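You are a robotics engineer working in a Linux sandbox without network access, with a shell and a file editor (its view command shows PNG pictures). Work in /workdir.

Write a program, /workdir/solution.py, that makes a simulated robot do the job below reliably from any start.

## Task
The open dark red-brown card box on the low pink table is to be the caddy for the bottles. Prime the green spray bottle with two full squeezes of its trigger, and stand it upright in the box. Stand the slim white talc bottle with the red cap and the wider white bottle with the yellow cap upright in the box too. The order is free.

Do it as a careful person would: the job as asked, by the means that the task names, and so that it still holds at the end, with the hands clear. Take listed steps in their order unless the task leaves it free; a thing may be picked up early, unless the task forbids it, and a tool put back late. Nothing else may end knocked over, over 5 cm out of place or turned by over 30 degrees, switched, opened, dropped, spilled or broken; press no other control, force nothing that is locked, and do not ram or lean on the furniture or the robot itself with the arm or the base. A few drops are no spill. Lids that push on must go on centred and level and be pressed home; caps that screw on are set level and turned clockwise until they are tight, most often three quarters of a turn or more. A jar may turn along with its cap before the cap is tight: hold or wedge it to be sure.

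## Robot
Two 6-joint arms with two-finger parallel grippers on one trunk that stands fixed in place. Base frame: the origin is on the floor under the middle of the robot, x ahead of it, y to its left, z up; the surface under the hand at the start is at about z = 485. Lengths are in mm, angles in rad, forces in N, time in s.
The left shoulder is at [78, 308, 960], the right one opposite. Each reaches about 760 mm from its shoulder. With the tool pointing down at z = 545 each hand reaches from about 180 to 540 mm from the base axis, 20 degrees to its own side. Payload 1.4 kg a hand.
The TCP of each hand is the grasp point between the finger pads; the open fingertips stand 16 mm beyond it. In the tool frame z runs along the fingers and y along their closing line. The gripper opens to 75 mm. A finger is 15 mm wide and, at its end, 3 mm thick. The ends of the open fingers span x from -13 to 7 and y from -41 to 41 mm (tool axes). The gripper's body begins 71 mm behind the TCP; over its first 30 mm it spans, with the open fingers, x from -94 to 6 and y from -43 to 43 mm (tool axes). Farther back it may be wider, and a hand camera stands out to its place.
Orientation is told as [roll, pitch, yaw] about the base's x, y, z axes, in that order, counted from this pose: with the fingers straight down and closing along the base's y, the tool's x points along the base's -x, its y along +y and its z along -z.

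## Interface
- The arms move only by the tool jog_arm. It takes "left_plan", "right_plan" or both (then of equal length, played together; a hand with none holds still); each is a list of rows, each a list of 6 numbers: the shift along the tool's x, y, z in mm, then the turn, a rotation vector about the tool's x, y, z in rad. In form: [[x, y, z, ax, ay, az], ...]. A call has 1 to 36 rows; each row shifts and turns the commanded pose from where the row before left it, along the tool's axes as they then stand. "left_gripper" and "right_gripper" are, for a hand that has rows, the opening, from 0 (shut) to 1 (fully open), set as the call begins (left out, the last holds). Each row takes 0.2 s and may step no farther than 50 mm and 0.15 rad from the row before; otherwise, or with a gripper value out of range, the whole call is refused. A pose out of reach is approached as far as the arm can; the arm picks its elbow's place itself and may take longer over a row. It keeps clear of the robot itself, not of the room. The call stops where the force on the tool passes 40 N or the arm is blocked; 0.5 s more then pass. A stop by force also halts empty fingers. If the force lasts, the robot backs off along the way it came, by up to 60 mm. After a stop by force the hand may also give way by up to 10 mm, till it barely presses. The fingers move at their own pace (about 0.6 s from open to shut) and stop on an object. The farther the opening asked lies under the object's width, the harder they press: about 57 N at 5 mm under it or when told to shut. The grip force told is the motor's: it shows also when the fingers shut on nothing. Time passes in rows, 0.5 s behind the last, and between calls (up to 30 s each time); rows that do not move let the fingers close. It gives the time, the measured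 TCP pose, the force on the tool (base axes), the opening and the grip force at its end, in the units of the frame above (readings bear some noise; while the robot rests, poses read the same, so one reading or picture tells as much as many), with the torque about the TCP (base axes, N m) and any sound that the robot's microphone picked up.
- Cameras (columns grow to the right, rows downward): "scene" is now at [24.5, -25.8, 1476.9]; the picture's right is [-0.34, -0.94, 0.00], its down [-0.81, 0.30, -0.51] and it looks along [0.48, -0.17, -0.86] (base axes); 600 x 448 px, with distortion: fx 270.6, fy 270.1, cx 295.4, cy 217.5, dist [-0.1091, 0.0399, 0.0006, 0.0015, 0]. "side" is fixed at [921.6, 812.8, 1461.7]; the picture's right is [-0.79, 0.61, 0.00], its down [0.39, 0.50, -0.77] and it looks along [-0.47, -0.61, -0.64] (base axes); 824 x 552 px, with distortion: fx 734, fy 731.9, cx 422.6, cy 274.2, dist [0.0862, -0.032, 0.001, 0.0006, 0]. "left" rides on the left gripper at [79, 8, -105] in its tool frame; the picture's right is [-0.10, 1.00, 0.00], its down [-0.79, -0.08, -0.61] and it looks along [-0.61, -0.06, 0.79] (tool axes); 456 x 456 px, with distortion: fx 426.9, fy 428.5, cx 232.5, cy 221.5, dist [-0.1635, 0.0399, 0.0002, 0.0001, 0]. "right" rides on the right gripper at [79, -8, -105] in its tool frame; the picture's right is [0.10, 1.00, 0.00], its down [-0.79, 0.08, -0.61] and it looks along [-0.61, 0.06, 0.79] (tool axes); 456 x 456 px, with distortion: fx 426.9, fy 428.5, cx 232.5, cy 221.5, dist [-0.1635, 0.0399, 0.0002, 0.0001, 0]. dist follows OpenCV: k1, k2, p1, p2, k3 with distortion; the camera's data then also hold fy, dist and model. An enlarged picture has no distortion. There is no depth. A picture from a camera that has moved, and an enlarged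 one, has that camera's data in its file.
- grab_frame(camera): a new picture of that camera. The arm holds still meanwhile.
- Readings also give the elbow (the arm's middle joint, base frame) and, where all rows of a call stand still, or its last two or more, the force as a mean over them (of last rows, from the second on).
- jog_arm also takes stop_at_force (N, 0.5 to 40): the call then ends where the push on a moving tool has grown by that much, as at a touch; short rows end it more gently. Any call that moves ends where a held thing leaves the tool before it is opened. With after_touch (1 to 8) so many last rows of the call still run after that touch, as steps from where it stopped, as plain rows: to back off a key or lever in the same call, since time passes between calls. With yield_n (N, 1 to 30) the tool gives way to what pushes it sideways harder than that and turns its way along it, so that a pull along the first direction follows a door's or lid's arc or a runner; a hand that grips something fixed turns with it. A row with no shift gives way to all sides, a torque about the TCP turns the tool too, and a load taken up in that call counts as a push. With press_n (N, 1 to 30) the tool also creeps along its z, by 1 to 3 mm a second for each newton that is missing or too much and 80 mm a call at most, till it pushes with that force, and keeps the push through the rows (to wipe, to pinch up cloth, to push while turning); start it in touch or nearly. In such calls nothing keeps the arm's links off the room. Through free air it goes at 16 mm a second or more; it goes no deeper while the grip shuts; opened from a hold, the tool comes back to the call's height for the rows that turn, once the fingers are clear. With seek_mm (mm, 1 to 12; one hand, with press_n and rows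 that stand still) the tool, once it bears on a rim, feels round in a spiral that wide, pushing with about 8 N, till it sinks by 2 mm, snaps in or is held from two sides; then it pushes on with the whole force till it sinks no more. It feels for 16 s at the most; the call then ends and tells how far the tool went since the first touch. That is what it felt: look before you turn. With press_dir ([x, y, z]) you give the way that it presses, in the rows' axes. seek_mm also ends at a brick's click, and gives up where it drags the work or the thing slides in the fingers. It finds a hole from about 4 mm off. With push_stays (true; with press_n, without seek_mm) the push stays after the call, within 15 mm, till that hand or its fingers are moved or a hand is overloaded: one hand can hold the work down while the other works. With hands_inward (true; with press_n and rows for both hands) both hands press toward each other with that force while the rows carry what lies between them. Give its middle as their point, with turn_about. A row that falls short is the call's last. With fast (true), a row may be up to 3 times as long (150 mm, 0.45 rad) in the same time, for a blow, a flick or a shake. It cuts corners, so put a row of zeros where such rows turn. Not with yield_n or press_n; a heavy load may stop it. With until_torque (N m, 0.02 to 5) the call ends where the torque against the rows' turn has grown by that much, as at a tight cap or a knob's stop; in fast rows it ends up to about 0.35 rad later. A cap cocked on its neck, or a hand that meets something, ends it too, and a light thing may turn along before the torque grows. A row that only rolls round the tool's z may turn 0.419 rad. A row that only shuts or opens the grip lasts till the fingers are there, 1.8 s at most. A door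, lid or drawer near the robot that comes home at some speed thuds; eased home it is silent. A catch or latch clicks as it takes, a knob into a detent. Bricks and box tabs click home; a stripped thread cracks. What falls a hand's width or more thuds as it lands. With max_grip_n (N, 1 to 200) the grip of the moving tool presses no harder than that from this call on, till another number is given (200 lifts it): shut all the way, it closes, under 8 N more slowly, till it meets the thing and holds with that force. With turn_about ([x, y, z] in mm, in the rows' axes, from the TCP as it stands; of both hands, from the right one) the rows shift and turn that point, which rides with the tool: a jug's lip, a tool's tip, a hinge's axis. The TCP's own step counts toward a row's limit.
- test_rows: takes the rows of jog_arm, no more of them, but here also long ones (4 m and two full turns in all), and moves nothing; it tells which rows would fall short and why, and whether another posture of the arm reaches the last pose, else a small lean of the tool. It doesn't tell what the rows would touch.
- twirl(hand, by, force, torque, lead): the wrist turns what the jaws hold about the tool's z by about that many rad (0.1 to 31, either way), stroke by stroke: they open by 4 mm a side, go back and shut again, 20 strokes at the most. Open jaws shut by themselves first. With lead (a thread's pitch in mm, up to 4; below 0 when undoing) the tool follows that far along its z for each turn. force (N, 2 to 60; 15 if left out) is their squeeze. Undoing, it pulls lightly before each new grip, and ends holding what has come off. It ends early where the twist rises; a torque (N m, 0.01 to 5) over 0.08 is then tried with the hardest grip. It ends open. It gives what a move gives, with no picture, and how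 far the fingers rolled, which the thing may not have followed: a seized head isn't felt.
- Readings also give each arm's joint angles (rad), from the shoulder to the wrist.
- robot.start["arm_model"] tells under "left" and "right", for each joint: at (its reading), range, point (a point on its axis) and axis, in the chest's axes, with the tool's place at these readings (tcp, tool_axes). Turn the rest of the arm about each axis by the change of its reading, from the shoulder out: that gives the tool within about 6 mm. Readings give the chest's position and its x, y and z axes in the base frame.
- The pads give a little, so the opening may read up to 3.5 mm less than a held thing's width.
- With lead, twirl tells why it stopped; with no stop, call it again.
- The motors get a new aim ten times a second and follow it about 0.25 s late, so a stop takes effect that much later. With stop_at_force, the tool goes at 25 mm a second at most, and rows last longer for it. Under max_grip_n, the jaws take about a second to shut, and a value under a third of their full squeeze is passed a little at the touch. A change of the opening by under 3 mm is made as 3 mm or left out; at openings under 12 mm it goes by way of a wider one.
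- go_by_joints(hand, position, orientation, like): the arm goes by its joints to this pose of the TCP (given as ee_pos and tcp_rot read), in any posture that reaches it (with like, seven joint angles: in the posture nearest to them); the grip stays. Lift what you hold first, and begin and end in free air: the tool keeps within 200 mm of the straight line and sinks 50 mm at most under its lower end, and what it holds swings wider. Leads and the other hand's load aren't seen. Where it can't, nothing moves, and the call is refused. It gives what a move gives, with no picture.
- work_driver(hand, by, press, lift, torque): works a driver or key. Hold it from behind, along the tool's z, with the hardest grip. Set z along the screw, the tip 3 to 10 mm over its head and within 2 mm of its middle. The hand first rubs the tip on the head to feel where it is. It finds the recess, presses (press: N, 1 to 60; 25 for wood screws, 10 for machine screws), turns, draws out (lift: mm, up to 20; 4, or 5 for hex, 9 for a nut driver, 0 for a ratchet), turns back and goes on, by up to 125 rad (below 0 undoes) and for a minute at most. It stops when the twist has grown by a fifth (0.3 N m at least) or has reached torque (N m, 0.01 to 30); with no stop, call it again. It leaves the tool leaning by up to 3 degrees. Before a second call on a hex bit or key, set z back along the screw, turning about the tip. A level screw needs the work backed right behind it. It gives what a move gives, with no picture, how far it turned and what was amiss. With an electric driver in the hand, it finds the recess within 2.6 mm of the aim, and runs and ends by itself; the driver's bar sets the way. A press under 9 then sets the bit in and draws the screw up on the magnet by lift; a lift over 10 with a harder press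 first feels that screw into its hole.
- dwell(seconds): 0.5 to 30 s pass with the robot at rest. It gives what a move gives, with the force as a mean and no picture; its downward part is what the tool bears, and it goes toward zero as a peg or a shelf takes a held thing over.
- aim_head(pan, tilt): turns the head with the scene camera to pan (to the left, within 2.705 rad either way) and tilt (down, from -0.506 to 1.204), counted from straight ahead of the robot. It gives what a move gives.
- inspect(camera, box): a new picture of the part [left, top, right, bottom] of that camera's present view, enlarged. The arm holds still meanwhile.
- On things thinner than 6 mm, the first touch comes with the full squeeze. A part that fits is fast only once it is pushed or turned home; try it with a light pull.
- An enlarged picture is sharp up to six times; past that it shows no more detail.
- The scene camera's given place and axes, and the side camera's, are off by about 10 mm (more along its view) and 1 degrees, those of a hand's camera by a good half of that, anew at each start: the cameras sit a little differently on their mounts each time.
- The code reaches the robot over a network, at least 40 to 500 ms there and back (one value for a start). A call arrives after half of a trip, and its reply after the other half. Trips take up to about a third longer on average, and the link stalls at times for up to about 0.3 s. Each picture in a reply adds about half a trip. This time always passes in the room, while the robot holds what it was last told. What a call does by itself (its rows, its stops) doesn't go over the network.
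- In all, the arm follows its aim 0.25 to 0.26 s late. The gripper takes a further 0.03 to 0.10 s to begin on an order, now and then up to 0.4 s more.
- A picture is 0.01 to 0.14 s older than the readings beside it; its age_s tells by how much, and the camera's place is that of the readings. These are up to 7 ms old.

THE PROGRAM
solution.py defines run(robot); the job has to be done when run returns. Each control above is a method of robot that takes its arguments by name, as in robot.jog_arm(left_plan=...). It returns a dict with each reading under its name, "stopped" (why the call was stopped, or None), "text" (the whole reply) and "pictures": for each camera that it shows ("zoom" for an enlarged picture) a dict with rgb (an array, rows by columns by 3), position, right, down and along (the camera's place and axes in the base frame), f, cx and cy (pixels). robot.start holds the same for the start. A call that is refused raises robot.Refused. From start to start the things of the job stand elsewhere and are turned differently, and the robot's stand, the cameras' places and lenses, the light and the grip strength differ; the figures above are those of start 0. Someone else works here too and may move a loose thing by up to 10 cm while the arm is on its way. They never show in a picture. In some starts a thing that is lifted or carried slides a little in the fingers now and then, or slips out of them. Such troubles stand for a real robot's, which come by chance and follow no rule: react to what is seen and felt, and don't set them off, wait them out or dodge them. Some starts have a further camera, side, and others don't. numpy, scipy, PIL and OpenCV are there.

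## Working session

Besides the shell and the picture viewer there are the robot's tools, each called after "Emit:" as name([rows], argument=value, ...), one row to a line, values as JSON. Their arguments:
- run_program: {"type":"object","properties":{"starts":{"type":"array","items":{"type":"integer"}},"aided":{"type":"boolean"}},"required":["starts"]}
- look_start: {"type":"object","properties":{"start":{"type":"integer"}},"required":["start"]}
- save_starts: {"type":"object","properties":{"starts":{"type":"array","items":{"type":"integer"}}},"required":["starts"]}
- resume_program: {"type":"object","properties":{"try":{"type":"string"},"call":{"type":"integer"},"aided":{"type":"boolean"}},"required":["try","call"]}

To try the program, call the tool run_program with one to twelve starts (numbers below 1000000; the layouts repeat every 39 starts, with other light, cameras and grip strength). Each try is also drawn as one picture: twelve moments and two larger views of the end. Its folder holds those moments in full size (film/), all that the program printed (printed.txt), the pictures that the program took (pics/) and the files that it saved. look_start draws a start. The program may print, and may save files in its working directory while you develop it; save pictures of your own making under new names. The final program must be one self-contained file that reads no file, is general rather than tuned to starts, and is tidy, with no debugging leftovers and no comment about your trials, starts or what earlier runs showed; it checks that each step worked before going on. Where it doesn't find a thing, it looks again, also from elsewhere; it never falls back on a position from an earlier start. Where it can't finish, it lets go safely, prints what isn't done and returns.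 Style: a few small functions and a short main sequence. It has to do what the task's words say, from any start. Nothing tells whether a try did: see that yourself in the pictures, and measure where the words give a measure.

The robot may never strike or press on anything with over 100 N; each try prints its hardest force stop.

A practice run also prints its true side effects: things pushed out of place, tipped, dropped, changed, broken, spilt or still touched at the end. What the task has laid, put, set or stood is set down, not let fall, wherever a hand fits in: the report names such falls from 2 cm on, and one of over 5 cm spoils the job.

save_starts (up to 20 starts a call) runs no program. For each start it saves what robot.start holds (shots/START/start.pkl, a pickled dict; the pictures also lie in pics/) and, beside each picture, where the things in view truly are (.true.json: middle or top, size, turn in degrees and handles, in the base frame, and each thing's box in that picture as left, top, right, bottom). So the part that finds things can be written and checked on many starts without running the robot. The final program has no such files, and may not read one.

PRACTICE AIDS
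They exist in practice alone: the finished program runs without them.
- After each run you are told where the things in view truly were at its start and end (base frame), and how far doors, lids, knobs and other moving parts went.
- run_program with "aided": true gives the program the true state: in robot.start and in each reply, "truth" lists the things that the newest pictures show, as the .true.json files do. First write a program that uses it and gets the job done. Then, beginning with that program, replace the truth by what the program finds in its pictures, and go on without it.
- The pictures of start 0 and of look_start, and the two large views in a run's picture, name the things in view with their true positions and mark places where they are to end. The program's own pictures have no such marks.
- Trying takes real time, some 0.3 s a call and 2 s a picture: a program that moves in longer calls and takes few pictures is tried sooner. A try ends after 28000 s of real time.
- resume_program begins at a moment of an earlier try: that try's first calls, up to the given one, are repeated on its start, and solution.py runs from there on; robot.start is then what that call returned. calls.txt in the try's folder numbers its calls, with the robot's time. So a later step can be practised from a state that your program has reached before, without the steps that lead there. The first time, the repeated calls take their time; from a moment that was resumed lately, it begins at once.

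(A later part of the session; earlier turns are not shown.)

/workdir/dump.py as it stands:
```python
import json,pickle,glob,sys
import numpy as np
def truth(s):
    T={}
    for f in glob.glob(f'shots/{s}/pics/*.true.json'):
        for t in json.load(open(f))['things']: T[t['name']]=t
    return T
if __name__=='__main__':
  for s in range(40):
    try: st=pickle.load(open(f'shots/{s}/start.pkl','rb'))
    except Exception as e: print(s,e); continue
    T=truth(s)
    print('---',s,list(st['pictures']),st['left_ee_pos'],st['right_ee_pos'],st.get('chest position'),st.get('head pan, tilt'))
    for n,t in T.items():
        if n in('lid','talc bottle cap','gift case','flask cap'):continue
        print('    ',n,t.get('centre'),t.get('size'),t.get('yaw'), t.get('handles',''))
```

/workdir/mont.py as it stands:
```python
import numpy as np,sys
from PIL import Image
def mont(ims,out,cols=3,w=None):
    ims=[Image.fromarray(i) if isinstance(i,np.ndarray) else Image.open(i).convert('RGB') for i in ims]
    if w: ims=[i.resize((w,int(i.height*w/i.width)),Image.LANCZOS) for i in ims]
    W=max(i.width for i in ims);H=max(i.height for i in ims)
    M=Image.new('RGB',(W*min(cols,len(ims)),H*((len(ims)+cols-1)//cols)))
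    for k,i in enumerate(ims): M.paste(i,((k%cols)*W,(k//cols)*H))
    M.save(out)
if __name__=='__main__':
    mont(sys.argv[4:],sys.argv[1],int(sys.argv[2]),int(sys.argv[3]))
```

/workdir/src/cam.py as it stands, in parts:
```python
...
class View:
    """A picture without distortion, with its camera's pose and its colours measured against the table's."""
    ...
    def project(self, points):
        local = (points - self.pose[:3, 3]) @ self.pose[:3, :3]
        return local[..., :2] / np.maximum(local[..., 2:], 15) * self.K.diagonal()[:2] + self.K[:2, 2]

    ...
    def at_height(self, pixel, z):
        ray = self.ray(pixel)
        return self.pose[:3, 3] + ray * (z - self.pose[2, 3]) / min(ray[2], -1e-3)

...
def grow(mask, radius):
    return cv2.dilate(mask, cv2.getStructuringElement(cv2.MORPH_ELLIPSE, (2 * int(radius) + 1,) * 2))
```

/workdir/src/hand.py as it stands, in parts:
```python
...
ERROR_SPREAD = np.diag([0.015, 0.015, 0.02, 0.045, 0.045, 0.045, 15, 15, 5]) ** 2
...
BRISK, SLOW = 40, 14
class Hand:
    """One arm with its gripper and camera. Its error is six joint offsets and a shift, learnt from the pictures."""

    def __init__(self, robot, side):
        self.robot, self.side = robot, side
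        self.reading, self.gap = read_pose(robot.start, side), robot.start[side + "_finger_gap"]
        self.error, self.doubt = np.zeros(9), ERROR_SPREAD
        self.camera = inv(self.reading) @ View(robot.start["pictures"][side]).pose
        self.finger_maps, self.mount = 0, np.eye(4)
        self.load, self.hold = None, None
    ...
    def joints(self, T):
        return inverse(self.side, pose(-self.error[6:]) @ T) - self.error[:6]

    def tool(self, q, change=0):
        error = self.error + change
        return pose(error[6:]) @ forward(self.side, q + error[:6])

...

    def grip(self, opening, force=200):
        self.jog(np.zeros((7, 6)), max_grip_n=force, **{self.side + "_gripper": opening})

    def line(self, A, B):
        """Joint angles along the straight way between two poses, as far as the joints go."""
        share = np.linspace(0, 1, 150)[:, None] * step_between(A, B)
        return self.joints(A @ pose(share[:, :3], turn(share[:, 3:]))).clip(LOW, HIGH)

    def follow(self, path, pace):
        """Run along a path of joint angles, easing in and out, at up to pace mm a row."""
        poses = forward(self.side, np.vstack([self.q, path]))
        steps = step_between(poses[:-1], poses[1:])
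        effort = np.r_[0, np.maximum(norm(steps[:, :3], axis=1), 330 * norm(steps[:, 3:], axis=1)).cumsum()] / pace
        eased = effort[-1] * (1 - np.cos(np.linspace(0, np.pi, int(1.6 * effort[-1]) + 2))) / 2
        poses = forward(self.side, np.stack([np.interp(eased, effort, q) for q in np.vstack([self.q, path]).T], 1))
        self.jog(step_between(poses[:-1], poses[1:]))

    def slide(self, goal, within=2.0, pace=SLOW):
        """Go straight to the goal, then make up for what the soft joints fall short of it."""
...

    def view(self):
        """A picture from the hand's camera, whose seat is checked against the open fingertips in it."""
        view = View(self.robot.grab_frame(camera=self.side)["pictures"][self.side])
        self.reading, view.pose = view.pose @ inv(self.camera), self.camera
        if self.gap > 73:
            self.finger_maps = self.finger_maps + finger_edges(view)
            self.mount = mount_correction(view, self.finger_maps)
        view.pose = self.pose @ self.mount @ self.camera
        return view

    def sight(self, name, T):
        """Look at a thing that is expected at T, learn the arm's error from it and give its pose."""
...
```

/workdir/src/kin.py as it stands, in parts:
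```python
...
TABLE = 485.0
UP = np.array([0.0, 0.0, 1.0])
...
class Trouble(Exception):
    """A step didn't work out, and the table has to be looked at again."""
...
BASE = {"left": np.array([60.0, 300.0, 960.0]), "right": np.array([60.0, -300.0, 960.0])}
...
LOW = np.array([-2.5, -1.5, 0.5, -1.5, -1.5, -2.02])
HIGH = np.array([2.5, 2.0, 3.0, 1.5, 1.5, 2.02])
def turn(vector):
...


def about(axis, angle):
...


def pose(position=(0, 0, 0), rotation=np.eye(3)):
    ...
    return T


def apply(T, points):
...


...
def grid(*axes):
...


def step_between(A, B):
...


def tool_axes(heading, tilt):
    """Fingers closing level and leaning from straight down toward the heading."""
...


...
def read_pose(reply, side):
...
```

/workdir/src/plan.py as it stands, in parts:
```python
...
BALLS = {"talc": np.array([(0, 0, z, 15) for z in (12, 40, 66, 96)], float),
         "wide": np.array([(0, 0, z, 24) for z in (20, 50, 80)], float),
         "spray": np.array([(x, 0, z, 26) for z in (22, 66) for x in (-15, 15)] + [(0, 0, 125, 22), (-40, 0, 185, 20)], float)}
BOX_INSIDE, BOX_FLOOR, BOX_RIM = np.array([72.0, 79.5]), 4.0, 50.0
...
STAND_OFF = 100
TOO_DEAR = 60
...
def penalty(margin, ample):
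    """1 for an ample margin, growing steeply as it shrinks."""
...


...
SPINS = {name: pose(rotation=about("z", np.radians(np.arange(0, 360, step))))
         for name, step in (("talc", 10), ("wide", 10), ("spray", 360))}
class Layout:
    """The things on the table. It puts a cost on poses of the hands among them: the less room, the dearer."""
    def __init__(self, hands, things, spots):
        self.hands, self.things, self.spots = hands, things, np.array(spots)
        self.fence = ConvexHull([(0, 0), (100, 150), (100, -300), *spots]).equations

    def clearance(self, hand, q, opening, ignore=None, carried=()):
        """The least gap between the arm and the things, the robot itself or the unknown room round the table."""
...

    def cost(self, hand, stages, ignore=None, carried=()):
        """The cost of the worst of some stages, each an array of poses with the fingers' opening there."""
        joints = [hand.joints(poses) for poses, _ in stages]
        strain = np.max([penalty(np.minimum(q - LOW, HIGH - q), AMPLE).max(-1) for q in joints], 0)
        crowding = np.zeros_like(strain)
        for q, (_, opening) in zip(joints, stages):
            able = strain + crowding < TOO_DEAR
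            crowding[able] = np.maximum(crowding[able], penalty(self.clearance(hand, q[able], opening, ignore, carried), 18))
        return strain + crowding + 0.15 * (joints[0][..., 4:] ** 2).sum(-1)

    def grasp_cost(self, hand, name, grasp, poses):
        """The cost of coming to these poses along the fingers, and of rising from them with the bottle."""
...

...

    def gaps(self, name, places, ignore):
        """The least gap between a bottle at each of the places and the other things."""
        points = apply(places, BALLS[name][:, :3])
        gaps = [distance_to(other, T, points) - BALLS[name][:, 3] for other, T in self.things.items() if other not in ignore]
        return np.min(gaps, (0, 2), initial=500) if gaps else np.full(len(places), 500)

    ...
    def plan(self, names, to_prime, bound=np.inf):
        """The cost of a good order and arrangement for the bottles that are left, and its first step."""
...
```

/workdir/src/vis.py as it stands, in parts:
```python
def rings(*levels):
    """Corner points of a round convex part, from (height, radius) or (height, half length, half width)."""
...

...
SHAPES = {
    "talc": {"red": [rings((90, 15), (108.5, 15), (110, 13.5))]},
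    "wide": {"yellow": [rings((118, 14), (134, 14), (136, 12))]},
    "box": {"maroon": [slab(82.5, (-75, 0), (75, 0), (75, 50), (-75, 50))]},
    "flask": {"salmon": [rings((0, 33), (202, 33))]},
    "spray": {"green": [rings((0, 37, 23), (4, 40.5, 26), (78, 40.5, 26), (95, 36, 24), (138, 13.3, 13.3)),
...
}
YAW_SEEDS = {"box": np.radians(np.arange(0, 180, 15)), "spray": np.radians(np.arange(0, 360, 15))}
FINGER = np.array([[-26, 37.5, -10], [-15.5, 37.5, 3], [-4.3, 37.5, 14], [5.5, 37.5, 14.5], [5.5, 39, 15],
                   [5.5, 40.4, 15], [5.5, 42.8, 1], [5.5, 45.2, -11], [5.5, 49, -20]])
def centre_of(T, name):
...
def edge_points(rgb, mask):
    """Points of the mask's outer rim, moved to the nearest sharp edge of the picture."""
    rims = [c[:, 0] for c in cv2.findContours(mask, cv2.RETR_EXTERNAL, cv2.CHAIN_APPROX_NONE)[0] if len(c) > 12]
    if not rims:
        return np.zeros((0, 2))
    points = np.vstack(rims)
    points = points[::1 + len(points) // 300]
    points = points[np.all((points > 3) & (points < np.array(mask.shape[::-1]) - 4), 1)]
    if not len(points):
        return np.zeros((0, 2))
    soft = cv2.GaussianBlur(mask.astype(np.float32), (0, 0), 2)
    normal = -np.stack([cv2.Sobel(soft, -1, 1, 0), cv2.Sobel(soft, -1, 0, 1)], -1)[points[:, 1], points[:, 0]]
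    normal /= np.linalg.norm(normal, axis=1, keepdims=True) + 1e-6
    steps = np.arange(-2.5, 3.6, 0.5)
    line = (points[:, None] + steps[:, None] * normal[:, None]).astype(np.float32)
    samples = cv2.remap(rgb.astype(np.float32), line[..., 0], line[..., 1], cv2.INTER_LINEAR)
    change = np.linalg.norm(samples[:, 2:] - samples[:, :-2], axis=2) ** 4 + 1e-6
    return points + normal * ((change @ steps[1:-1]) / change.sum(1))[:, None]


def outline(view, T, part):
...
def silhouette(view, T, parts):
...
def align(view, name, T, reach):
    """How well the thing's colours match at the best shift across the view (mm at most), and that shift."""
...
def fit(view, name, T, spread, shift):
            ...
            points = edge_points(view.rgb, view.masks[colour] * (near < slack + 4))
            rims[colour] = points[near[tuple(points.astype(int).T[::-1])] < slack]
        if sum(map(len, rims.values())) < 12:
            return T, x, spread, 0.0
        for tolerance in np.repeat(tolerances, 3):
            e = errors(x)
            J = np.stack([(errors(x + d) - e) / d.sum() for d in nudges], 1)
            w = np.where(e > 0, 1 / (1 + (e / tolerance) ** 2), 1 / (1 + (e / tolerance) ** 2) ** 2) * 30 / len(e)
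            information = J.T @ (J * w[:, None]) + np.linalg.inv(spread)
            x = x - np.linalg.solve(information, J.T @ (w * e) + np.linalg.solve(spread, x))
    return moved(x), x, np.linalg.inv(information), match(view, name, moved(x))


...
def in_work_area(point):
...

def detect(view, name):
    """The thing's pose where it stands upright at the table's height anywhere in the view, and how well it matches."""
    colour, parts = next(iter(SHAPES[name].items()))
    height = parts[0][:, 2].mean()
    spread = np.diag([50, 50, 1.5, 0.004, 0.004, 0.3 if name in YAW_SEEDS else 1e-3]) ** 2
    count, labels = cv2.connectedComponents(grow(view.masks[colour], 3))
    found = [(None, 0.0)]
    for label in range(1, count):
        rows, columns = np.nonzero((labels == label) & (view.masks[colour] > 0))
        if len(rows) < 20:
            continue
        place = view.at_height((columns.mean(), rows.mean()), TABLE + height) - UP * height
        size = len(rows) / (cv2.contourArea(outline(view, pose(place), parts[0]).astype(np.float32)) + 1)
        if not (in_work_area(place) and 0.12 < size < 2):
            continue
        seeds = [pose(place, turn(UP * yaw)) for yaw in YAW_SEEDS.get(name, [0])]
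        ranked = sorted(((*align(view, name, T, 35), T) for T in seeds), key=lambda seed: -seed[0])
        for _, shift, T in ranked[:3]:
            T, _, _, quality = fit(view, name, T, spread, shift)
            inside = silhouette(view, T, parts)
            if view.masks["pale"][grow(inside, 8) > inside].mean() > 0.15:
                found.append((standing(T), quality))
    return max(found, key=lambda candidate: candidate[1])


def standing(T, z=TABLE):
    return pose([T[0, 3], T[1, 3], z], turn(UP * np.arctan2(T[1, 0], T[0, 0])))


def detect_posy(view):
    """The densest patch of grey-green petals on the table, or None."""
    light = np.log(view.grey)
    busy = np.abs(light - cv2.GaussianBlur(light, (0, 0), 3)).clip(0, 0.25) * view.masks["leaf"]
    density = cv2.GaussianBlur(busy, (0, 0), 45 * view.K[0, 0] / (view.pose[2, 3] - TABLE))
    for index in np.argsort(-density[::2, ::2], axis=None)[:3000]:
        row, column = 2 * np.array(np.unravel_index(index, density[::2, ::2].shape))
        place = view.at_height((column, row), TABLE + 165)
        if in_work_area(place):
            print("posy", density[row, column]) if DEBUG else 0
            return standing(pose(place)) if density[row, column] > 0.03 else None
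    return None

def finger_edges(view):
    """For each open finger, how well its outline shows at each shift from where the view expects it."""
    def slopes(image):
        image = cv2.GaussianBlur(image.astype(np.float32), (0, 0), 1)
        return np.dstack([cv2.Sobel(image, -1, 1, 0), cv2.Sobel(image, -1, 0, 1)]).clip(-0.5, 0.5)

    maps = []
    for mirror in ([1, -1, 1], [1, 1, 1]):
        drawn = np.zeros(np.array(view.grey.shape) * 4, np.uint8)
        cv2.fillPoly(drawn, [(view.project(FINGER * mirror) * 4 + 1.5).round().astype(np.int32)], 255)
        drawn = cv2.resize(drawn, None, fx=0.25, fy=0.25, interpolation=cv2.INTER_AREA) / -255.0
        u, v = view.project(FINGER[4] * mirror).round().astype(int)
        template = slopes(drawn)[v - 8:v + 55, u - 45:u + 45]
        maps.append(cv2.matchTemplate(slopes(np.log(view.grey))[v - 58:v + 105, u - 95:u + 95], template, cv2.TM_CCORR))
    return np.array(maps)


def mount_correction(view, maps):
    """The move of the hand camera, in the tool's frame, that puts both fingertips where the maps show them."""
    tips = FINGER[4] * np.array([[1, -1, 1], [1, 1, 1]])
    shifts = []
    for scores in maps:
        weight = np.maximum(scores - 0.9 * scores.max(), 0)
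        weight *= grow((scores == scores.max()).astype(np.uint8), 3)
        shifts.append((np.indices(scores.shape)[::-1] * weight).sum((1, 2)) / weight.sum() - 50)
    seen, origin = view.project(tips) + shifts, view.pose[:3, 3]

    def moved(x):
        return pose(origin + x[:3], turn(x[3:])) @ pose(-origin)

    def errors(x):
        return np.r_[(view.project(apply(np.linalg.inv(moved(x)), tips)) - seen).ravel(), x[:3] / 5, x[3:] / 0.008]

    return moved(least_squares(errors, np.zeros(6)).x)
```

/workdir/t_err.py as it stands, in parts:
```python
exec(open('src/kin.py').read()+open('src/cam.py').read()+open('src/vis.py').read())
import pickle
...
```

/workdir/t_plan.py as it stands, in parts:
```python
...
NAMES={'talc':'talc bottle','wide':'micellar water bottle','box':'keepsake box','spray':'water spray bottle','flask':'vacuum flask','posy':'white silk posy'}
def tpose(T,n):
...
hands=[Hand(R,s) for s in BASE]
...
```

```bash
cd /workdir && python - <<'E'
s=open('src/vis.py').read()
s=s.replace('''YAW_SEEDS = {"box": np.radians(np.arange(0, 180, 15)), "spray": np.radians(np.arange(0, 360, 15))}
''','''TITLES = {"talc": "talc bottle", "wide": "wide bottle", "spray": "spray bottle", "box": "box"}
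YAW_SEEDS = {"box": np.radians(np.arange(0, 180, 15)), "spray": np.radians(np.arange(0, 360, 15))}
LEAST_MATCH = {"talc": 0.3, "wide": 0.3, "spray": 0.12, "box": 0.2, "flask": 0.2}
''')
a=s.index('def detect(view');b=s.index('def finger_edges')
s=s[:a]+'''def detect(view, name):
    """The thing's pose where it stands upright at the table's height anywhere in the view, or None."""
    colour, parts = next(iter(SHAPES[name].items()))
    height = parts[0][:, 2].mean()
    spread = np.diag([50, 50, 1.5, 0.004, 0.004, 0.3 if name in YAW_SEEDS else 1e-3]) ** 2
    count, labels = cv2.connectedComponents(grow(view.masks[colour], 3))
    found = [(None, LEAST_MATCH[name])]
    for label in range(1, count):
        rows, columns = np.nonzero((labels == label) & (view.masks[colour] > 0))
        if len(rows) < 20:
            continue
        place = view.at_height((columns.mean(), rows.mean()), TABLE + height) - UP * height
        size = len(rows) / (cv2.contourArea(outline(view, pose(place), parts[0]).astype(np.float32)) + 1)
        if not (in_work_area(place) and 0.12 < size < 2):
            continue
        seeds = pose(place, about("z", YAW_SEEDS.get(name, [0])))
        ranked = sorted(((*align(view, name, T, 35), T) for T in seeds), key=lambda seed: -seed[0])
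        for _, shift, T in ranked[:5]:
            T, _, _, quality = fit(view, name, T, spread, shift)
            inside = silhouette(view, T, parts)
            if (view.masks["pale"] | view.masks["maroon"])[grow(inside, 8) > inside].sum() > 0.15 * (grow(inside, 8) - inside).sum():
                found.append((resting(T, name), quality))
    return max(found, key=lambda candidate: candidate[1])[0]


def resting(T, name):
    """The pose set level on the table, about the thing's middle."""
    level = pose(rotation=about("z", np.arctan2(T[1, 0], T[0, 0])))
    return pose([*(centre_of(T, name) - centre_of(level, name))[:2], TABLE]) @ level


def detect_posy(view):
    """The pose of the densest patch of grey-green petals on the table, or None."""
    light = np.log(view.grey)
    busy = np.abs(light - cv2.GaussianBlur(light, (0, 0), 3)).clip(0, 0.25) * view.masks["leaf"]
    scale = view.K[0, 0] / (view.pose[2, 3] - TABLE - 165)
    density = cv2.GaussianBlur(busy, (0, 0), 35 * scale)
    for index in np.argsort(-density[::2, ::2], axis=None)[:3000]:
        row, column = 2 * np.array(np.unravel_index(index, density[::2, ::2].shape))
        if density[row, column] > 0.03 and in_work_area(view.at_height((column, row), TABLE + 165)):
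            patch = np.argwhere(cv2.GaussianBlur(busy, (0, 0), 7 * scale) > 0.45 * density[row, column])
            row, column = patch[norm(patch - [row, column], axis=1) < 105 * scale].mean(0)
            return pose(view.at_height((column, row), TABLE + 165) - 165 * UP)
    return None


'''+s[b:]
a=s.index('    shifts = []\n');b=s.index('    seen, origin')
s=s[:a]+'''    both = sum(grow(scores, 6) for scores in maps)
    maps = maps * grow((both == both.max()).astype(np.uint8), 7)
    weights = np.maximum(maps - 0.9 * maps.max((1, 2), keepdims=True), 0)
    shifts = np.einsum("fvu,avu->fa", weights, np.indices(both.shape)[::-1]) / weights.sum((1, 2))[:, None] - 50
'''+s[b:]
s=s.replace('np.linalg.inv','inv').replace('np.linalg.norm','norm')
open('src/vis.py','w').write(s)
s=open('src/plan.py').read()
s=s.replace('''    def gaps(self''','''    def viewpoint(self, hand, point, lowest=0):
        """A pose from which the hand's camera sees the point well, past the fingers and what they hold."""
        heading, tilt, distance, aside = grid(np.radians(np.arange(0, 360, 15)), np.radians(np.arange(-30, 61, 10)),
                                              np.arange(280, 600, 50), (-0.27, 0.27) if hand.load else (0,))
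        axes = tool_axes(heading, tilt)
        seen = np.array([79, 0, -105]) + distance[:, None] * (np.array([-0.42, 0, 0.9]) + np.outer(aside, [0, 1, 0]))
        poses = pose(point - (axes @ seen[..., None])[..., 0], axes)
        cost = self.cost(hand, [(poses, 75)], None, hand.carried(), 50) + (distance / 250) ** 2 + (tilt / 0.8) ** 2
        lean = np.arccos(np.clip((poses @ hand.hold)[:, 2, 2], -1, 1)) if hand.load else 0
        return poses[np.argmin(cost + 12 * lean ** 2 + np.maximum(lowest - poses[:, 2, 3], 0))]

    def way(self, hand, goal):
        """Paths of joint angles to the goal: up, across and down, no higher than there is need."""
        start, ways = hand.pose, []
        for level in np.arange(min(start[2, 3], goal[2, 3]), 980, 30):
            above_start, above_goal = (pose(UP * max(level - T[2, 3], 0)) @ T for T in (start, goal))
            rise, sink = hand.line(start, above_start), hand.line(above_goal, goal)
            paths = rise, hand.sweep(rise[-1], sink[0]), sink
            room = np.array([self.clearance(hand, path[::4], 75, None, hand.carried()).min() for path in paths])
            ways.append((penalty(room, np.array([12, 40, 12])).clip(0, [30, 1e4, 30]).sum() + level / 100, paths))
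        return min(ways, key=lambda way: way[0])[1]

    def gaps(self''')
s=s.replace('def cost(self, hand, stages, ignore=None, carried=()):','def cost(self, hand, stages, ignore=None, carried=(), ample=18):').replace('ignore, carried), 18))','ignore, carried), ample))')
s=s.replace('self.hands, self.things, self.spots = hands, things, np.array(spots)','self.hands, self.things, self.spots = hands, things, np.array(spots)')
open('src/plan.py','w').write(s)
s=open('src/hand.py').read()
s=s.replace('''    def follow(self''','''    def sweep(self, first, last):
        """Joint angles on an easy arc between two postures, with a held bottle kept from swinging over."""
        path = np.linspace(first, last, 150)
        if self.load is None:
            return path
        poses = self.tool(path)
        axis = (poses @ self.hold)[:, :3, 2]
        poses[:, :3, :3] = turn(np.cross(axis, np.linspace(axis[0], axis[-1], 150))) @ poses[:, :3, :3]
        return self.joints(poses).clip(LOW, HIGH)

    def carried(self):
        """The balls that cover the held bottle, in the tool's frame."""
        return np.c_[apply(self.hold, BALLS[self.load][:, :3]), BALLS[self.load][:, 3]] if self.load else ()

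    def follow(self''')
s=s.replace('''    def view(self):''','''    def lower(self, goal):
        """Sink in steps toward the goal until the hand follows no more, and give how far above the goal that was."""
        short = 0.0
        for count in range(40):
            height = self.pose[2, 3] - goal[2, 3]
            step = 12 if height > 24 else 4
            self.follow(self.line(self.pose, pose(UP * (height - step)) @ goal), SLOW)
            sunk = height - (self.pose[2, 3] - goal[2, 3])
            short = short + step - sunk if count and sunk < 0.6 * step else 0
            if short > 5 or height - sunk < -25:
                break
        return self.pose[2, 3] - goal[2, 3]

    def view(self):''')
s=s.replace('def grip(self, opening, force=200):','def grip(self, gap, force=200):').replace('"_gripper": opening}','"_gripper": gap / 75}')
open('src/hand.py','w').write(s)
E
cat > src/job.py <<'E'


# ---------------------------------------------------------------- the job

BOTTLES = ("wide", "talc", "spray")
SQUEEZES = 2
SEARCH_POINTS = [(220, -200), (230, 30), (300, 250), (450, -200), (500, 50), (550, 300), (130, -330)]


class Job:
    def __init__(self, robot):
        self.robot, self.hands = robot, [Hand(robot, side) for side in BASE]
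        self.things, self.spots, self.squeezes = {}, [], 0

    @property
    def layout(self):
        return Layout(self.hands, self.things, self.spots)

    def travel(self, hand, goal):
        for path in self.layout.way(hand, goal):
            if np.ptp(path, axis=0).max() > 0.01:
                hand.follow(path, BRISK)
                hand.slide(hand.tool(path[-1]), within=6)

    def park(self):
        for hand in self.hands:
            if norm(step_between(hand.pose, hand.rest)[:3]) > 50:
                self.travel(hand, hand.rest)

    def look_at(self, hand, name):
        self.travel(hand, self.layout.viewpoint(hand, centre_of(self.things[name], name)))
        self.things[name] = hand.sight(name, self.things[name])

    def overview(self):
        camera = self.robot.start["pictures"]["scene"]
        middle, half = np.array([camera["cx"], camera["cy"]]), camera["f"] * np.array([0.66, 0.49])
        box = np.r_[np.maximum(middle - half, 0), np.minimum(middle + half, camera["rgb"].shape[1::-1])]
        return View(self.robot.inspect(camera="scene", box=box.astype(int).tolist())["pictures"]["zoom"])

    def note(self, view, names):
        for name in names:
            T = detect_posy(view) if name == "posy" else detect(view, name)
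            if T is not None:
                self.things[name] = T
                self.spots.append(T[:2, 3])

    def survey(self):
        self.park()
        self.robot.aim_head(pan=0, tilt=1.15)
        self.note(self.overview(), ("box", "posy") + BOTTLES)
        for hand in self.hands:
            if hand.doubt is ERROR_SPREAD:
                self.look_at(hand, "box")
                self.park()
        for x, y in SEARCH_POINTS:
            missing = [name for name in SHAPES if name not in self.things]
            if not missing:
                break
            hand = self.hands[y < 100]
            self.travel(hand, self.layout.viewpoint(hand, np.array([x, y, TABLE + 60]), TABLE + 350))
            self.note(hand.view(), missing)
            self.park()

    def left_over(self):
        return [name for name in BOTTLES if name not in self.things or "box" not in self.things
                or np.any(np.abs((inv(self.things["box"]) @ self.things[name])[:2, 3]) > BOX_INSIDE)]

    def close_in(self, hand, name, grasp):
        """Bring the open fingers round the thing, looking at it on the way."""
        self.look_at(hand, name)
        self.travel(hand, self.things[name] @ grasp.pose @ pose([0, 0, -STAND_OFF]))
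        for back in (45, 0):
            self.things[name] = hand.sight(name, self.things[name])
            if back:
                hand.grip(grasp.opening)
            hand.slide(self.things[name] @ grasp.pose @ pose([0, 0, -back]), within=1.5)

    def back_out(self, hand):
        hand.slide(hand.pose @ pose([0, 0, -STAND_OFF]), within=8)
        hand.grip(75)

    def prime(self, step):
        hand = step.hand
        self.close_in(hand, "spray", step.grasp)
        while self.squeezes < SQUEEZES:
            hand.grip(0)
            pressed = hand.gap
            hand.grip(75)
            if not 40 < pressed < 55:
                raise Trouble(f"the trigger wasn't pressed home: the fingers stopped {pressed:.0f} mm apart")
            self.squeezes += 1
        self.back_out(hand)

    def pick(self, hand, name, grasp):
        self.close_in(hand, name, grasp)
        hand.grip(0)
        if abs(hand.gap - grasp.width) > 6:
            raise Trouble(f"the fingers didn't get the {TITLES[name]}")
        hand.load, hand.hold = name, inv(grasp.pose)
        hand.origin, hand.opening = self.things.pop(name), grasp.opening
        hand.slide(pose(70 * UP) @ hand.pose, within=8)

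    def put(self, hand, place):
        name = hand.load
        self.travel(hand, pose(75 * UP) @ place @ inv(hand.hold))
        hand.slide(pose(75 * UP) @ place @ inv(hand.hold))
        if not -15 < hand.lower(place @ inv(hand.hold)) < 25:
            raise Trouble(f"the {TITLES[name]} didn't come down where it should")
        hand.grip(hand.opening)
        hand.load, self.things[name] = None, place
        self.back_out(hand)

    def move(self, step):
        hand, name = step.hand, step.name
        self.pick(hand, name, step.grasp)
        if step.action == "stow":
            self.look_at(hand, "box")
        places = (self.things["box"] @ step.place if step.action == "stow" else step.place) @ SPINS[name]
        costs = self.layout.grasp_cost(hand, name, step.grasp, places @ step.grasp.pose)
        if costs.min() > TOO_DEAR:
            raise Trouble(f"there is no room to put the {TITLES[name]} down")
        self.put(hand, places[np.argmin(costs)])

    def recover(self):
        for hand in self.hands:
            if hand.load and hand.gap > 12:
                hand.slide(pose(70 * UP) @ hand.pose, within=8)
                self.put(hand, hand.origin)
            elif hand.pose[2, 3] < TABLE + 300:
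                hand.load = None
                hand.grip(75)
                self.back_out(hand)
            hand.load = None


def run(robot):
    job = Job(robot)
    for _ in range(10):
        try:
            job.survey()
            left = job.left_over()
            if not left:
                return
            step = job.layout.plan(left, job.squeezes < SQUEEZES)[1]
            if step is None:
                break
            (job.prime if step.action == "prime" else job.move)(step)
        except Trouble as trouble:
            print(trouble)
            job.recover()
    job.park()
    print("not done:", job.left_over())
E
cat > src/debug.py <<'E'


# ======== development only
import pickle,time
np.set_printoptions(suppress=True,linewidth=200,precision=1)
_N={'talc':'talc bottle','wide':'micellar water bottle','box':'keepsake box','spray':'water spray bottle','flask':'vacuum flask','posy':'white silk posy'}
class _D: n=0;truth={};t=0;pics=[];calls=0;last=None;trig=None
def _log(*a): open('log.txt','a').write('%4d %5.0f '%(_D.calls,_D.t)+' '.join(str(x) for x in a)+'\n')
def _draw(v,items,tag):
    im=(255*(v.rgb/255.)**.75).astype(np.uint8)
    for n,T,c in items:
        if n in SHAPES:
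            for parts in SHAPES[n].values():
                for p in parts: cv2.polylines(im,[(outline(v,T,p)*16).round().clip(-1e6,1e6).astype(np.int32)],True,c,1,cv2.LINE_AA,4)
        else: cv2.polylines(im,[(outline(v,T,rings((165,80)))*16).round().astype(np.int32)],True,c,1,cv2.LINE_AA,4)
    _D.n+=1;cv2.putText(im,'%d %s'%(_D.n,tag),(4,16),0,.5,(255,255,0),1)
    cv2.imwrite('v%02d.jpg'%_D.n,im[...,::-1])
class _Robot:
    def __init__(s,r): s.r=r;s.start=r.start;s.Refused=r.Refused
    def __getattr__(s,k):
        def f(**a):
            r=getattr(s.r,k)(**a);_D.calls+=1;_D.t=r.get('t',_D.t) or _D.t
            if k=='jog_arm': _D.last=r
            for t in r.get('truth') or []: _D.truth[t['name']]=t
            if r.get('stopped'): _log('STOPPED',r['text'][:400])
            elif 'thud' in r['text'] or 'short' in r['text'] or 'sound' in r['text']: _log('TEXT',[l for l in r['text'].split('\n') if 'thud' in l or 'short' in l or 'sound' in l])
            if r.get('pictures'): _D.pic=list(r['pictures'].values())[0]
            return r
        return f
def _wrap(cls,name):
    def deco(g):
        f=getattr(cls,name);setattr(cls,name,lambda *a,**k:g(f,*a,**k))
    return deco
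_fit=fit
def fit(view,name,T,spread,shift):
    out=_fit(view,name,T,spread,shift);_D.fit=(view,name,T,spread,out);return out
def _err(n,T):
    t=_D.truth.get(_N[n])
    if not t: return ''
    c=(T@pose([-8.3,0,0]) if n=='spray' else T)[:2,3]
    return 'err %s'%(c-t['centre'][:2])+(' yaw %.0f'%((np.degrees(np.arctan2(T[1,0],T[0,0]))-t['yaw']+90)%180-90) if n in YAW_SEEDS else '')
@_wrap(Hand,'sight')
def _(f,h,name,T,*a,**k):
    try: R=f(h,name,T,*a,**k);return R
    except Trouble: R=T;raise
    finally:
        v,n,T0,S,(T1,x,c,q)=_D.fit
        _draw(v,[(name,T0,(255,0,255)),(name,T1,(0,255,255))],'%s %s q%.2f'%(h.side,name,q))
        pickle.dump((_D.pic,v.pose,name,T0,S,h.gap,h.load),open('s%02d.pkl'%_D.n,'wb'))
        _log(' sight',_D.n,h.side[0],name,'q %.2f m %.1f'%(q,x@inv(S)@x),x[:3],np.degrees(x[3:]),'mount',(h.mount@h.camera-h.camera)[:3,3],'E',np.degrees(h.error[:6]),h.error[6:],_err(name,R))
@_wrap(Job,'note')
def _(f,j,view,names):
    old=dict(j.things);f(j,view,names)
    new={n:T for n,T in j.things.items() if old.get(n) is not T}
    _draw(view,[(n,T,(0,255,255)) for n,T in new.items()],'note')
    pickle.dump((_D.pic,view.pose,dict(_D.truth)),open('n%02d.pkl'%_D.n,'wb'))
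    _log('note',_D.n,*['|%s %s %s'%(n,T[:2,3].round(),_err(n,T)) for n,T in new.items()],'MISSING' if len(new)<len(names) else '',[n for n in names if n not in new])
def _desc(h,T):
    return '%s t%.0f h%.0f z%.0f'%(h.side[0],np.degrees(np.arctan2(-T[2,0],-T[2,2])),np.degrees((np.arctan2(-T[0,1],T[1,1])-np.arctan2(*(T[:3,3]-BASE[h.side])[1::-1])+np.pi)%(2*np.pi)-np.pi),T[2,3]-TABLE)
@_wrap(Job,'close_in')
def _(f,j,h,name,g):
    _log('CLOSE IN',name,_desc(h,j.things[name]@g.pose));f(j,h,name,g)
    _log(' at',step_between(j.things[name]@g.pose,h.pose)[:3]);_draw(h.view(),[(name,j.things[name],(0,255,255))],'at')
@_wrap(Hand,'grip')
def _(f,h,gap,*a,**k):
    f(h,gap,*a,**k)
    if gap==0:
        v=View(h.robot.grab_frame(camera=h.side)['pictures'][h.side]);_draw(v,[],'shut %.1f'%h.gap)
        _log(' grip',h.gap,_D.last[h.side+'_gripper_force'],'trig',_D.truth.get('water spray bottle trigger',{}).get('now'))
@_wrap(Hand,'lower')
def _(f,h,goal,*a,**k):
    _draw(h.view(),[],'hover');tr=[];fo=h.follow
    def g(*a): fo(*a);tr.append('%.1f/%.0f'%(h.pose[2,3]-goal[2,3],_D.last[h.side+'_wrist_force'][2]))
    h.follow=g
    try: r=f(h,goal,*a,**k)
    finally: del h.follow;_log(' lower',_desc(h,goal),*tr,'xy',(h.pose-goal)[:2,3],'gap',h.gap)
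    _draw(h.view(),[],'down');return r
@_wrap(Job,'back_out')
def _(f,j,h):
    f(j,h);_draw(h.view(),[(n,T,(0,255,255)) for n,T in j.things.items()],'out')
@_wrap(Job,'recover')
def _(f,j):
    import sys
    _log('TROUBLE',sys.exc_info()[1]);f(j)
_run=run
def run(robot):
    _run(_Robot(robot));_log('END')
E
cat > build.sh <<'E'
#!/bin/bash
cd /workdir; cat src/kin.py src/cam.py src/vis.py src/hand.py src/plan.py src/job.py > solution.py
[ "$1" = final ] || cat src/debug.py >> solution.py
python -c "import ast;ast.parse(open('solution.py').read())" && wc -l solution.py
E
chmod +x build.sh; ./build.sh
cat > t_det.py <<'E'
exec(open('t_plan.py').read().split("if __name__")[0])
import glob
for f in sorted(glob.glob('runs/007*/d.pkl')):
    st,T,log,pics,sc=pickle.load(open(f,'rb'));v=View(sc);out=f[14:-6].rjust(2)
    for n in NAMES:
        P=detect_posy(v) if n=='posy' else detect(v,n)
        if P is None: out+=' |%s --      '%n[0]; continue
        R=tpose(T,n);d=(P-R)[:2,3];y=np.degrees(step_between(R,P)[5]);y=(y+90)%180-90 if n=='box' else y
        out+=' |%s %4.0f %4.0f %s'%(n[0],*d,'%3.0f'%y if n in YAW_SEEDS else '')
    print(out)
    for side in BASE:
        maps=0;o='    '+side[0]
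        for sd,r,p in [(side,st,st['pictures'][side])]+pics:
            if sd!=side: continue
            v=View(p);v.pose=np.linalg.inv(read_pose(r,side))@v.pose
            m=finger_edges(v);C=mount_correction(v,m);o+=' %s'%((C@v.pose-v.pose)[:3,3])
        print(o)
E
python t_det.py
```

```text
940 solution.py
 0 |t    6   -6  |w   11   -7  |b   11   -5 -89 |s    7   -7   3 |f --       |p    4    2 
    l [ 0.8 -1.1 -2.1] [-3.4  0.2  2.6]
    r [ 7.   2.5 -3.5] [ 7.   2.9 -5.4] [ 7.   2.9 -5. ]
17 |t    6    6  |w    6    5  |b    6    9  -0 |s    7    7  -1 |f --       |p    5    6 
    l [-0.5  5.6 -5.1] [-1.9  6.  -2.4]
    r [-2.9  2.  -5.9] [-2.3  3.6 -9.9]
20 |t    4   -3  |w    0   -0  |b    3    6   1 |s   -5    8   1 |f   20  -21  |p    4    0 
    l [ 2.6 -5.2 -0.1] [ 1.6 -4.3 -0.2] [ 2.  -4.9  0.2]
    r [  4.  -15.3   2.5] [-3.2  0.9  5.2]
25 |t --       |w   17   -9  |b   20  -13  -0 |s   17   -9  -2 |f --       |p   12  -12 
    l [-1.7  6.5 -1.4] [ 3.9  1.5 -5.3]
    r [-10.2  -2.1  -2.8] [-8.7 -2.4 -3.5]
 4 |t --       |w    5  -10  |b    4   -2 -90 |s    3  -16  -1 |f   24  -11  |p   -7   -3 
    l [-2.4 -1.6  2.1] [-1.3 -1.4  2.2] [-2.6 -1.8  2.3]
    r [ 2.4 -2.   1.2] [ 3.6 -2.2  0.9]
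 5 |t   -6    6  |w   -3    5  |b   -4   14 -89 |s   -6    3   2 |f --       |p  -13   13 
    l [-3.5 -1.3  5.4] [-2.2 -2.3 -1.1]
    r [ 0.4 -1.1 -2.2] [ 1.4 -1.1 -5.4] [ 1.1 -0.2 -5.1]
 7 |t    5   -1  |w    5   -0  |b    3   -1  -0 |s    7   -2  -3 |f --       |p    1    0 
    l [-5.   2.5  5.9] [ 2.4 -0.6 -2.6]
    r [ 8.1 -3.1 -3.1] [ 8.6 -2.8 -2.9] [ 8.1 -3.2 -3.3]
 8 |t    4    4  |w    4    4  |b    1    6  -1 |s    4    3  -1 |f --       |p   -2    5 
    l [-3.8  5.8  7.5] [ 2.2  2.7 -3.9]
    r [-3.2 -1.8  2.8] [-2.1 -2.   3.1]
```

```bash
cd /workdir && cat > t_m.py <<'E'
exec(open('t_plan.py').read().split("if __name__")[0])
from mont import mont
ims=[]
for s in (0,4,5,17):
    st,T,log,pics,sc=pickle.load(open(f'runs/007_start{s}/d.pkl','rb'));v=View(sc)
    P=tpose(T,'box');c=v.project(P[:3,3]).astype(int)
    sp=np.diag([50, 50, 1.5, 0.004, 0.004, 0.3]) ** 2
    im=v.rgb.copy();im2=im.copy();im2[v.masks['maroon']>0]=(255,0,255)
    for a,col in((0,(0,255,0)),(np.pi/2,(0,255,255))):
        Q=P@pose(rotation=about('z',a));sc_,sh=align(v,'box',Q,35);R,x,_,q=fit(v,'box',Q,sp,sh);print(s,a,sc_,x,q)
        cv2.polylines(im,[(outline(v,R,SHAPES['box']['maroon'][0])*16).round().astype(np.int32)],True,col,1,cv2.LINE_AA,4)
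    ims+=[i[c[1]-75:c[1]+75,c[0]-75:c[0]+75] for i in(im,im2)]
mont(ims,'pics/z.png',4,400)
E
python t_m.py
```

```text
0 0 28.75922966003418 [ 0.5 -1.2 -0.4  0.   0.  -0. ] 0.4392156862745098
0 1.5707963267948966 28.039101338386537 [10.6 -4.9  0.5  0.   0.   0. ] 0.7142857142857143
4 0 29.595608294740014 [  4.  -11.1  -0.5  -0.    0.   -0. ] 0.7016806722689075
4 1.5707963267948966 29.197348248228735 [ 3.9 -2.4  0.6 -0.   0.   0. ] 0.7405857740585774
5 0 27.906377029418945 [-14.3   9.3  -0.1  -0.    0.   -0.1] 0.5571428571428572
5 1.5707963267948966 26.825276056925453 [-6.  14.9  0.5 -0.  -0.  -0. ] 0.5841584158415841
17 0 27.43282691637675 [ 6.1  9.3 -0.6  0.   0.  -0. ] 0.967741935483871
17 1.5707963267948966 26.238645990689594 [11.5  5.9  0.5  0.   0.  -0.1] 0.6310160427807486
```

View /workdir/pics/z.png

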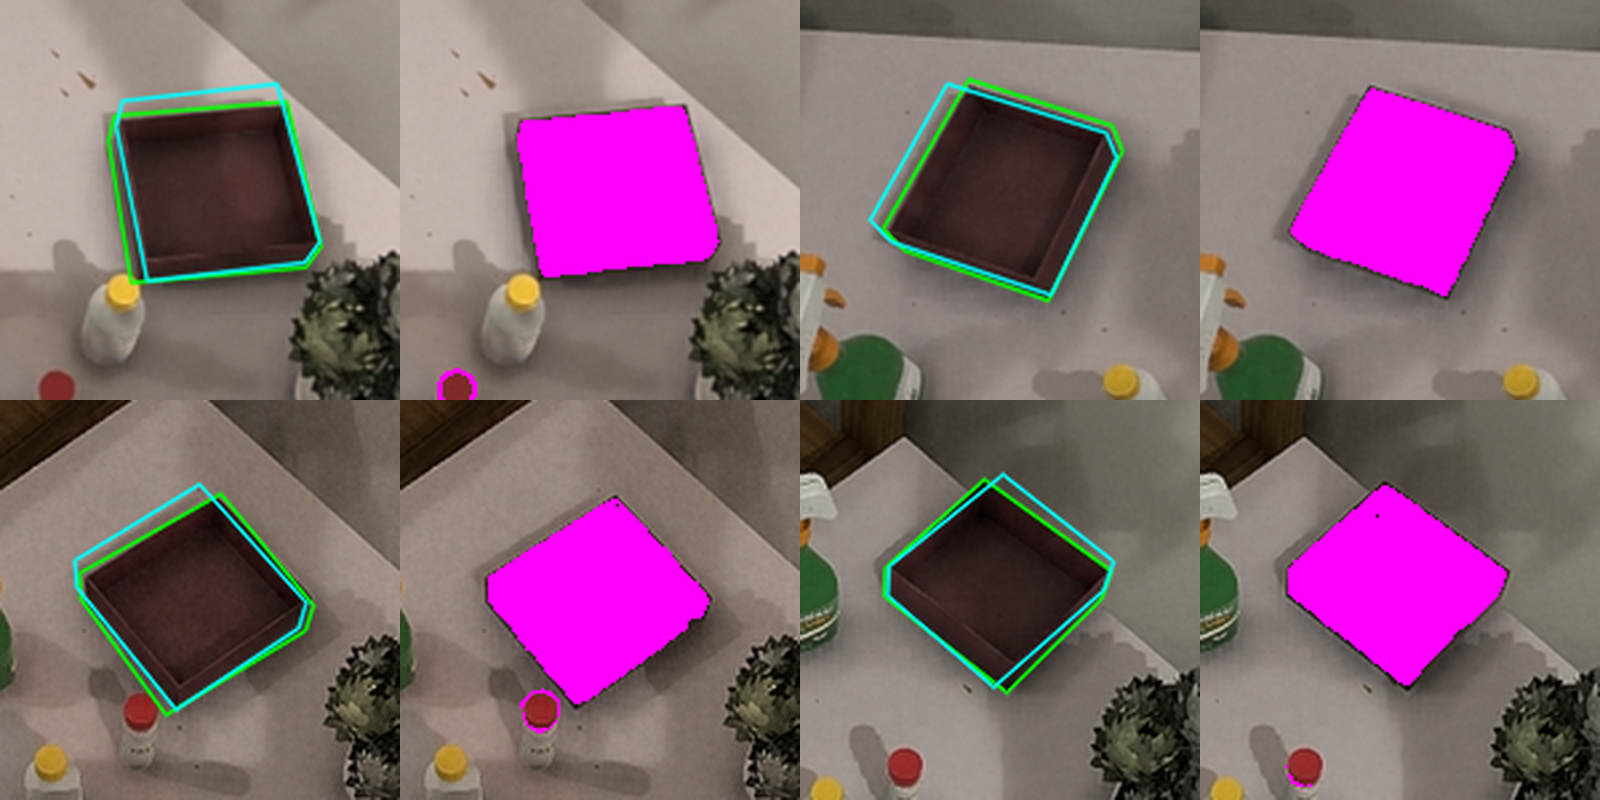

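```bash
cd /workdir && python - <<'E'
s=open('src/vis.py').read()
a=s.index('def detect(view');b=s.index('def resting')
s=s[:a]+'''def detect(view, name):
    """The pose of the thing standing anywhere in the view, as far off as its size says, or None."""
    colour, parts = next(iter(SHAPES[name].items()))
    height, backdrop = parts[0][:, 2].mean(), view.masks["pale"] | view.masks["maroon"]
    count, labels = cv2.connectedComponents(grow(view.masks[colour], 3))
    found = [(None, LEAST_MATCH[name])]
    for label in range(1, count):
        pixels = np.argwhere((labels == label) & (view.masks[colour] > 0))[:, ::-1]
        place = view.at_height(pixels.mean(0), TABLE + height) - UP * height
        area = cv2.contourArea(outline(view, pose(place), parts[0]).astype(np.float32))
        if not (in_work_area(place) and max(20, 0.12 * area) < len(pixels) < 2 * area):
            continue
        ray = (place - view.pose[:3, 3]) * 0.03
        spread = np.diag([50, 50, 1, 0.004, 0.004, 0.3 if name in YAW_SEEDS else 0.001]) ** 2
        spread[:3, :3] += np.outer(ray, ray)
        seeds = pose(place, about("z", YAW_SEEDS.get(name, [0])))
        for _, shift, T in sorted(((*align(view, name, T, 35), T) for T in seeds), key=lambda seed: -seed[0])[:5]:
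            T, _, _, quality = fit(view, name, T, spread, shift)
            inside = silhouette(view, T, parts)
            if (backdrop * (grow(inside, 8) - inside)).sum() > 0.15 * (grow(inside, 8) - inside).sum():
                found.append((T, quality))
    return max(found, key=lambda candidate: candidate[1])[0]


def locate(view, name):
    """The thing's pose on the table, or None."""
    T = detect_posy(view) if name == "posy" else detect(view, name)
    if T is None or name == "posy":
        return T
    centre = centre_of(T, name)
    return resting(pose(view.at_height(view.project(centre), centre[2] - T[2, 3] + TABLE) - centre) @ T, name)


'''+s[b:]
open('src/vis.py','w').write(s)
s=open('src/job.py').read()
s=s.replace('T = detect_posy(view) if name == "posy" else detect(view, name)','T = locate(view, name)')
s=s.replace('''        return View(self.robot.inspect(camera="scene", box=box.astype(int).tolist())["pictures"]["zoom"])
''','''        view = View(self.robot.inspect(camera="scene", box=box.astype(int).tolist())["pictures"]["zoom"])
        if self.head_error is None and (T := detect(view, "box")) is not None:
            self.head_error = (TABLE - T[2, 3]) / view.pose[2, 2]
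        view.pose = view.pose @ pose([0, 0, self.head_error or 0])
        return view
''').replace('self.things, self.spots, self.squeezes = {}, [], 0','self.things, self.spots, self.squeezes, self.head_error = {}, [], 0, None')
open('src/job.py','w').write(s)
s=open('t_det.py').read()
s=s.replace("P=detect_posy(v) if n=='posy' else detect(v,n)","P=locate(v,n)").replace("out=f[14:-6].rjust(2)\n","out=f[14:-6].rjust(2)\n    B=detect(v,'box');e=(TABLE-B[2,3])/v.pose[2,2];v.pose=v.pose@pose([0,0,e]);out+=' %4.0f'%e\n")
s=s[:s.index('    for side in BASE')]
open('t_det.py','w').write(s)
E
python t_det.py; ./build.sh
```

```text
 0  -44 |t    0  -10  |w    4  -12  |b    2  -15   0 |s    4   -5   1 |f --       |p   -1  -14 
17  -14 |t    7    5  |w    5    5  |b    9    8  -1 |s   10    8  -3 |f --       |p    5    2 
20    2 |t    4   -3  |w    1   -0  |b    3    6   1 |s   -5    8   2 |f   23  -23  |p    3    1 
25    6 |t --       |w   17   -9  |b   19  -13  -0 |s   16  -10  -2 |f --       |p   12  -10 
 4  -35 |t --       |w   -2   -3  |b    2   -1  -0 |s   -1   -0  -1 |f   18  -14  |p   -5   -3 
 5  -33 |t   -6    6  |w   -5    7  |b   -9    5  -1 |s   -4    7   3 |f --       |p  -13    4 
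 7  -17 |t    6   -2  |w    5   -1  |b    6   -2   0 |s   12    1  -8 |f --       |p    2   -5 
 8  -19 |t    2    2  |w    6    4  |b    5    3  -0 |s    9    6  -2 |f --       |p   -1    1 
952 solution.py
```

Emit:
run_program(starts=[0], aided=true)

```text
start 0: the program ran to its end; ended at 823 s after 488 calls; force stops 0; side effects: none; picture: runs/008_start0/film.png
truly, at the start (base frame, mm): water spray bottle trigger middle [376.0, 79.0, 665.0], turned to -0.0 degrees (shut 0.0, open 20.0); water spray bottle middle [407.0, 76.0, 597.0], turned -5.0 degrees; gift case top [483.0, -221.0, 489.0], turned -174.0 degrees; talc bottle middle [264.0, -60.0, 538.0], turned 51.0 degrees; micellar water bottle middle [339.0, -115.0, 551.0], turned 30.0 degrees; white silk posy middle [281.0, -320.0, 597.0], turned 45.0 degrees; lid middle [339.0, -115.0, 612.0], turned 30.0 degrees; flask cap middle [93.0, -272.0, 703.0], turned 45.0 degrees; small vase middle [285.0, -323.0, 533.0], turned 45.0 degrees; talc bottle cap middle [264.0, -60.0, 585.0], turned 51.0 degrees; vacuum flask middle [93.0, -272.0, 596.0], turned 45.0 degrees; keepsake box middle [483.0, -221.0, 510.0], turned -174.0 degrees; bubble tissue box middle [126.0, -493.0, 533.0], turned 42.0 degrees
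truly, at the end (base frame, mm): water spray bottle trigger middle [513.0, -212.0, 669.0], turned to -0.0 degrees (shut 0.0, open 20.0); water spray bottle middle [516.0, -242.0, 601.0], turned -84.0 degrees; gift case top [483.0, -221.0, 489.0], turned -174.0 degrees; talc bottle middle [450.0, -276.0, 542.0], turned -74.0 degrees; micellar water bottle middle [449.0, -183.0, 555.0], turned 34.0 degrees; white silk posy middle [281.0, -320.0, 597.0], turned 45.0 degrees; flask cap middle [93.0, -272.0, 703.0], turned 45.0 degrees; talc bottle cap middle [450.0, -276.0, 589.0], turned -74.0 degrees; lid middle [449.0, -183.0, 616.0], turned 34.0 degrees; small vase middle [285.0, -323.0, 533.0], turned 45.0 degrees; vacuum flask middle [93.0, -272.0, 596.0], turned 45.0 degrees; bubble tissue box middle [126.0, -493.0, 533.0], turned 42.0 degrees
truly, parts that move: water spray bottle trigger turns from 0 (shut) to 20 (open) degrees: -0 at the start, -0 to 20 on the way, -0 at the end
the trigger wasn't pressed home: the fingers stopped 31 mm apart
the right hand doesn't see the spray bottle where it was
```

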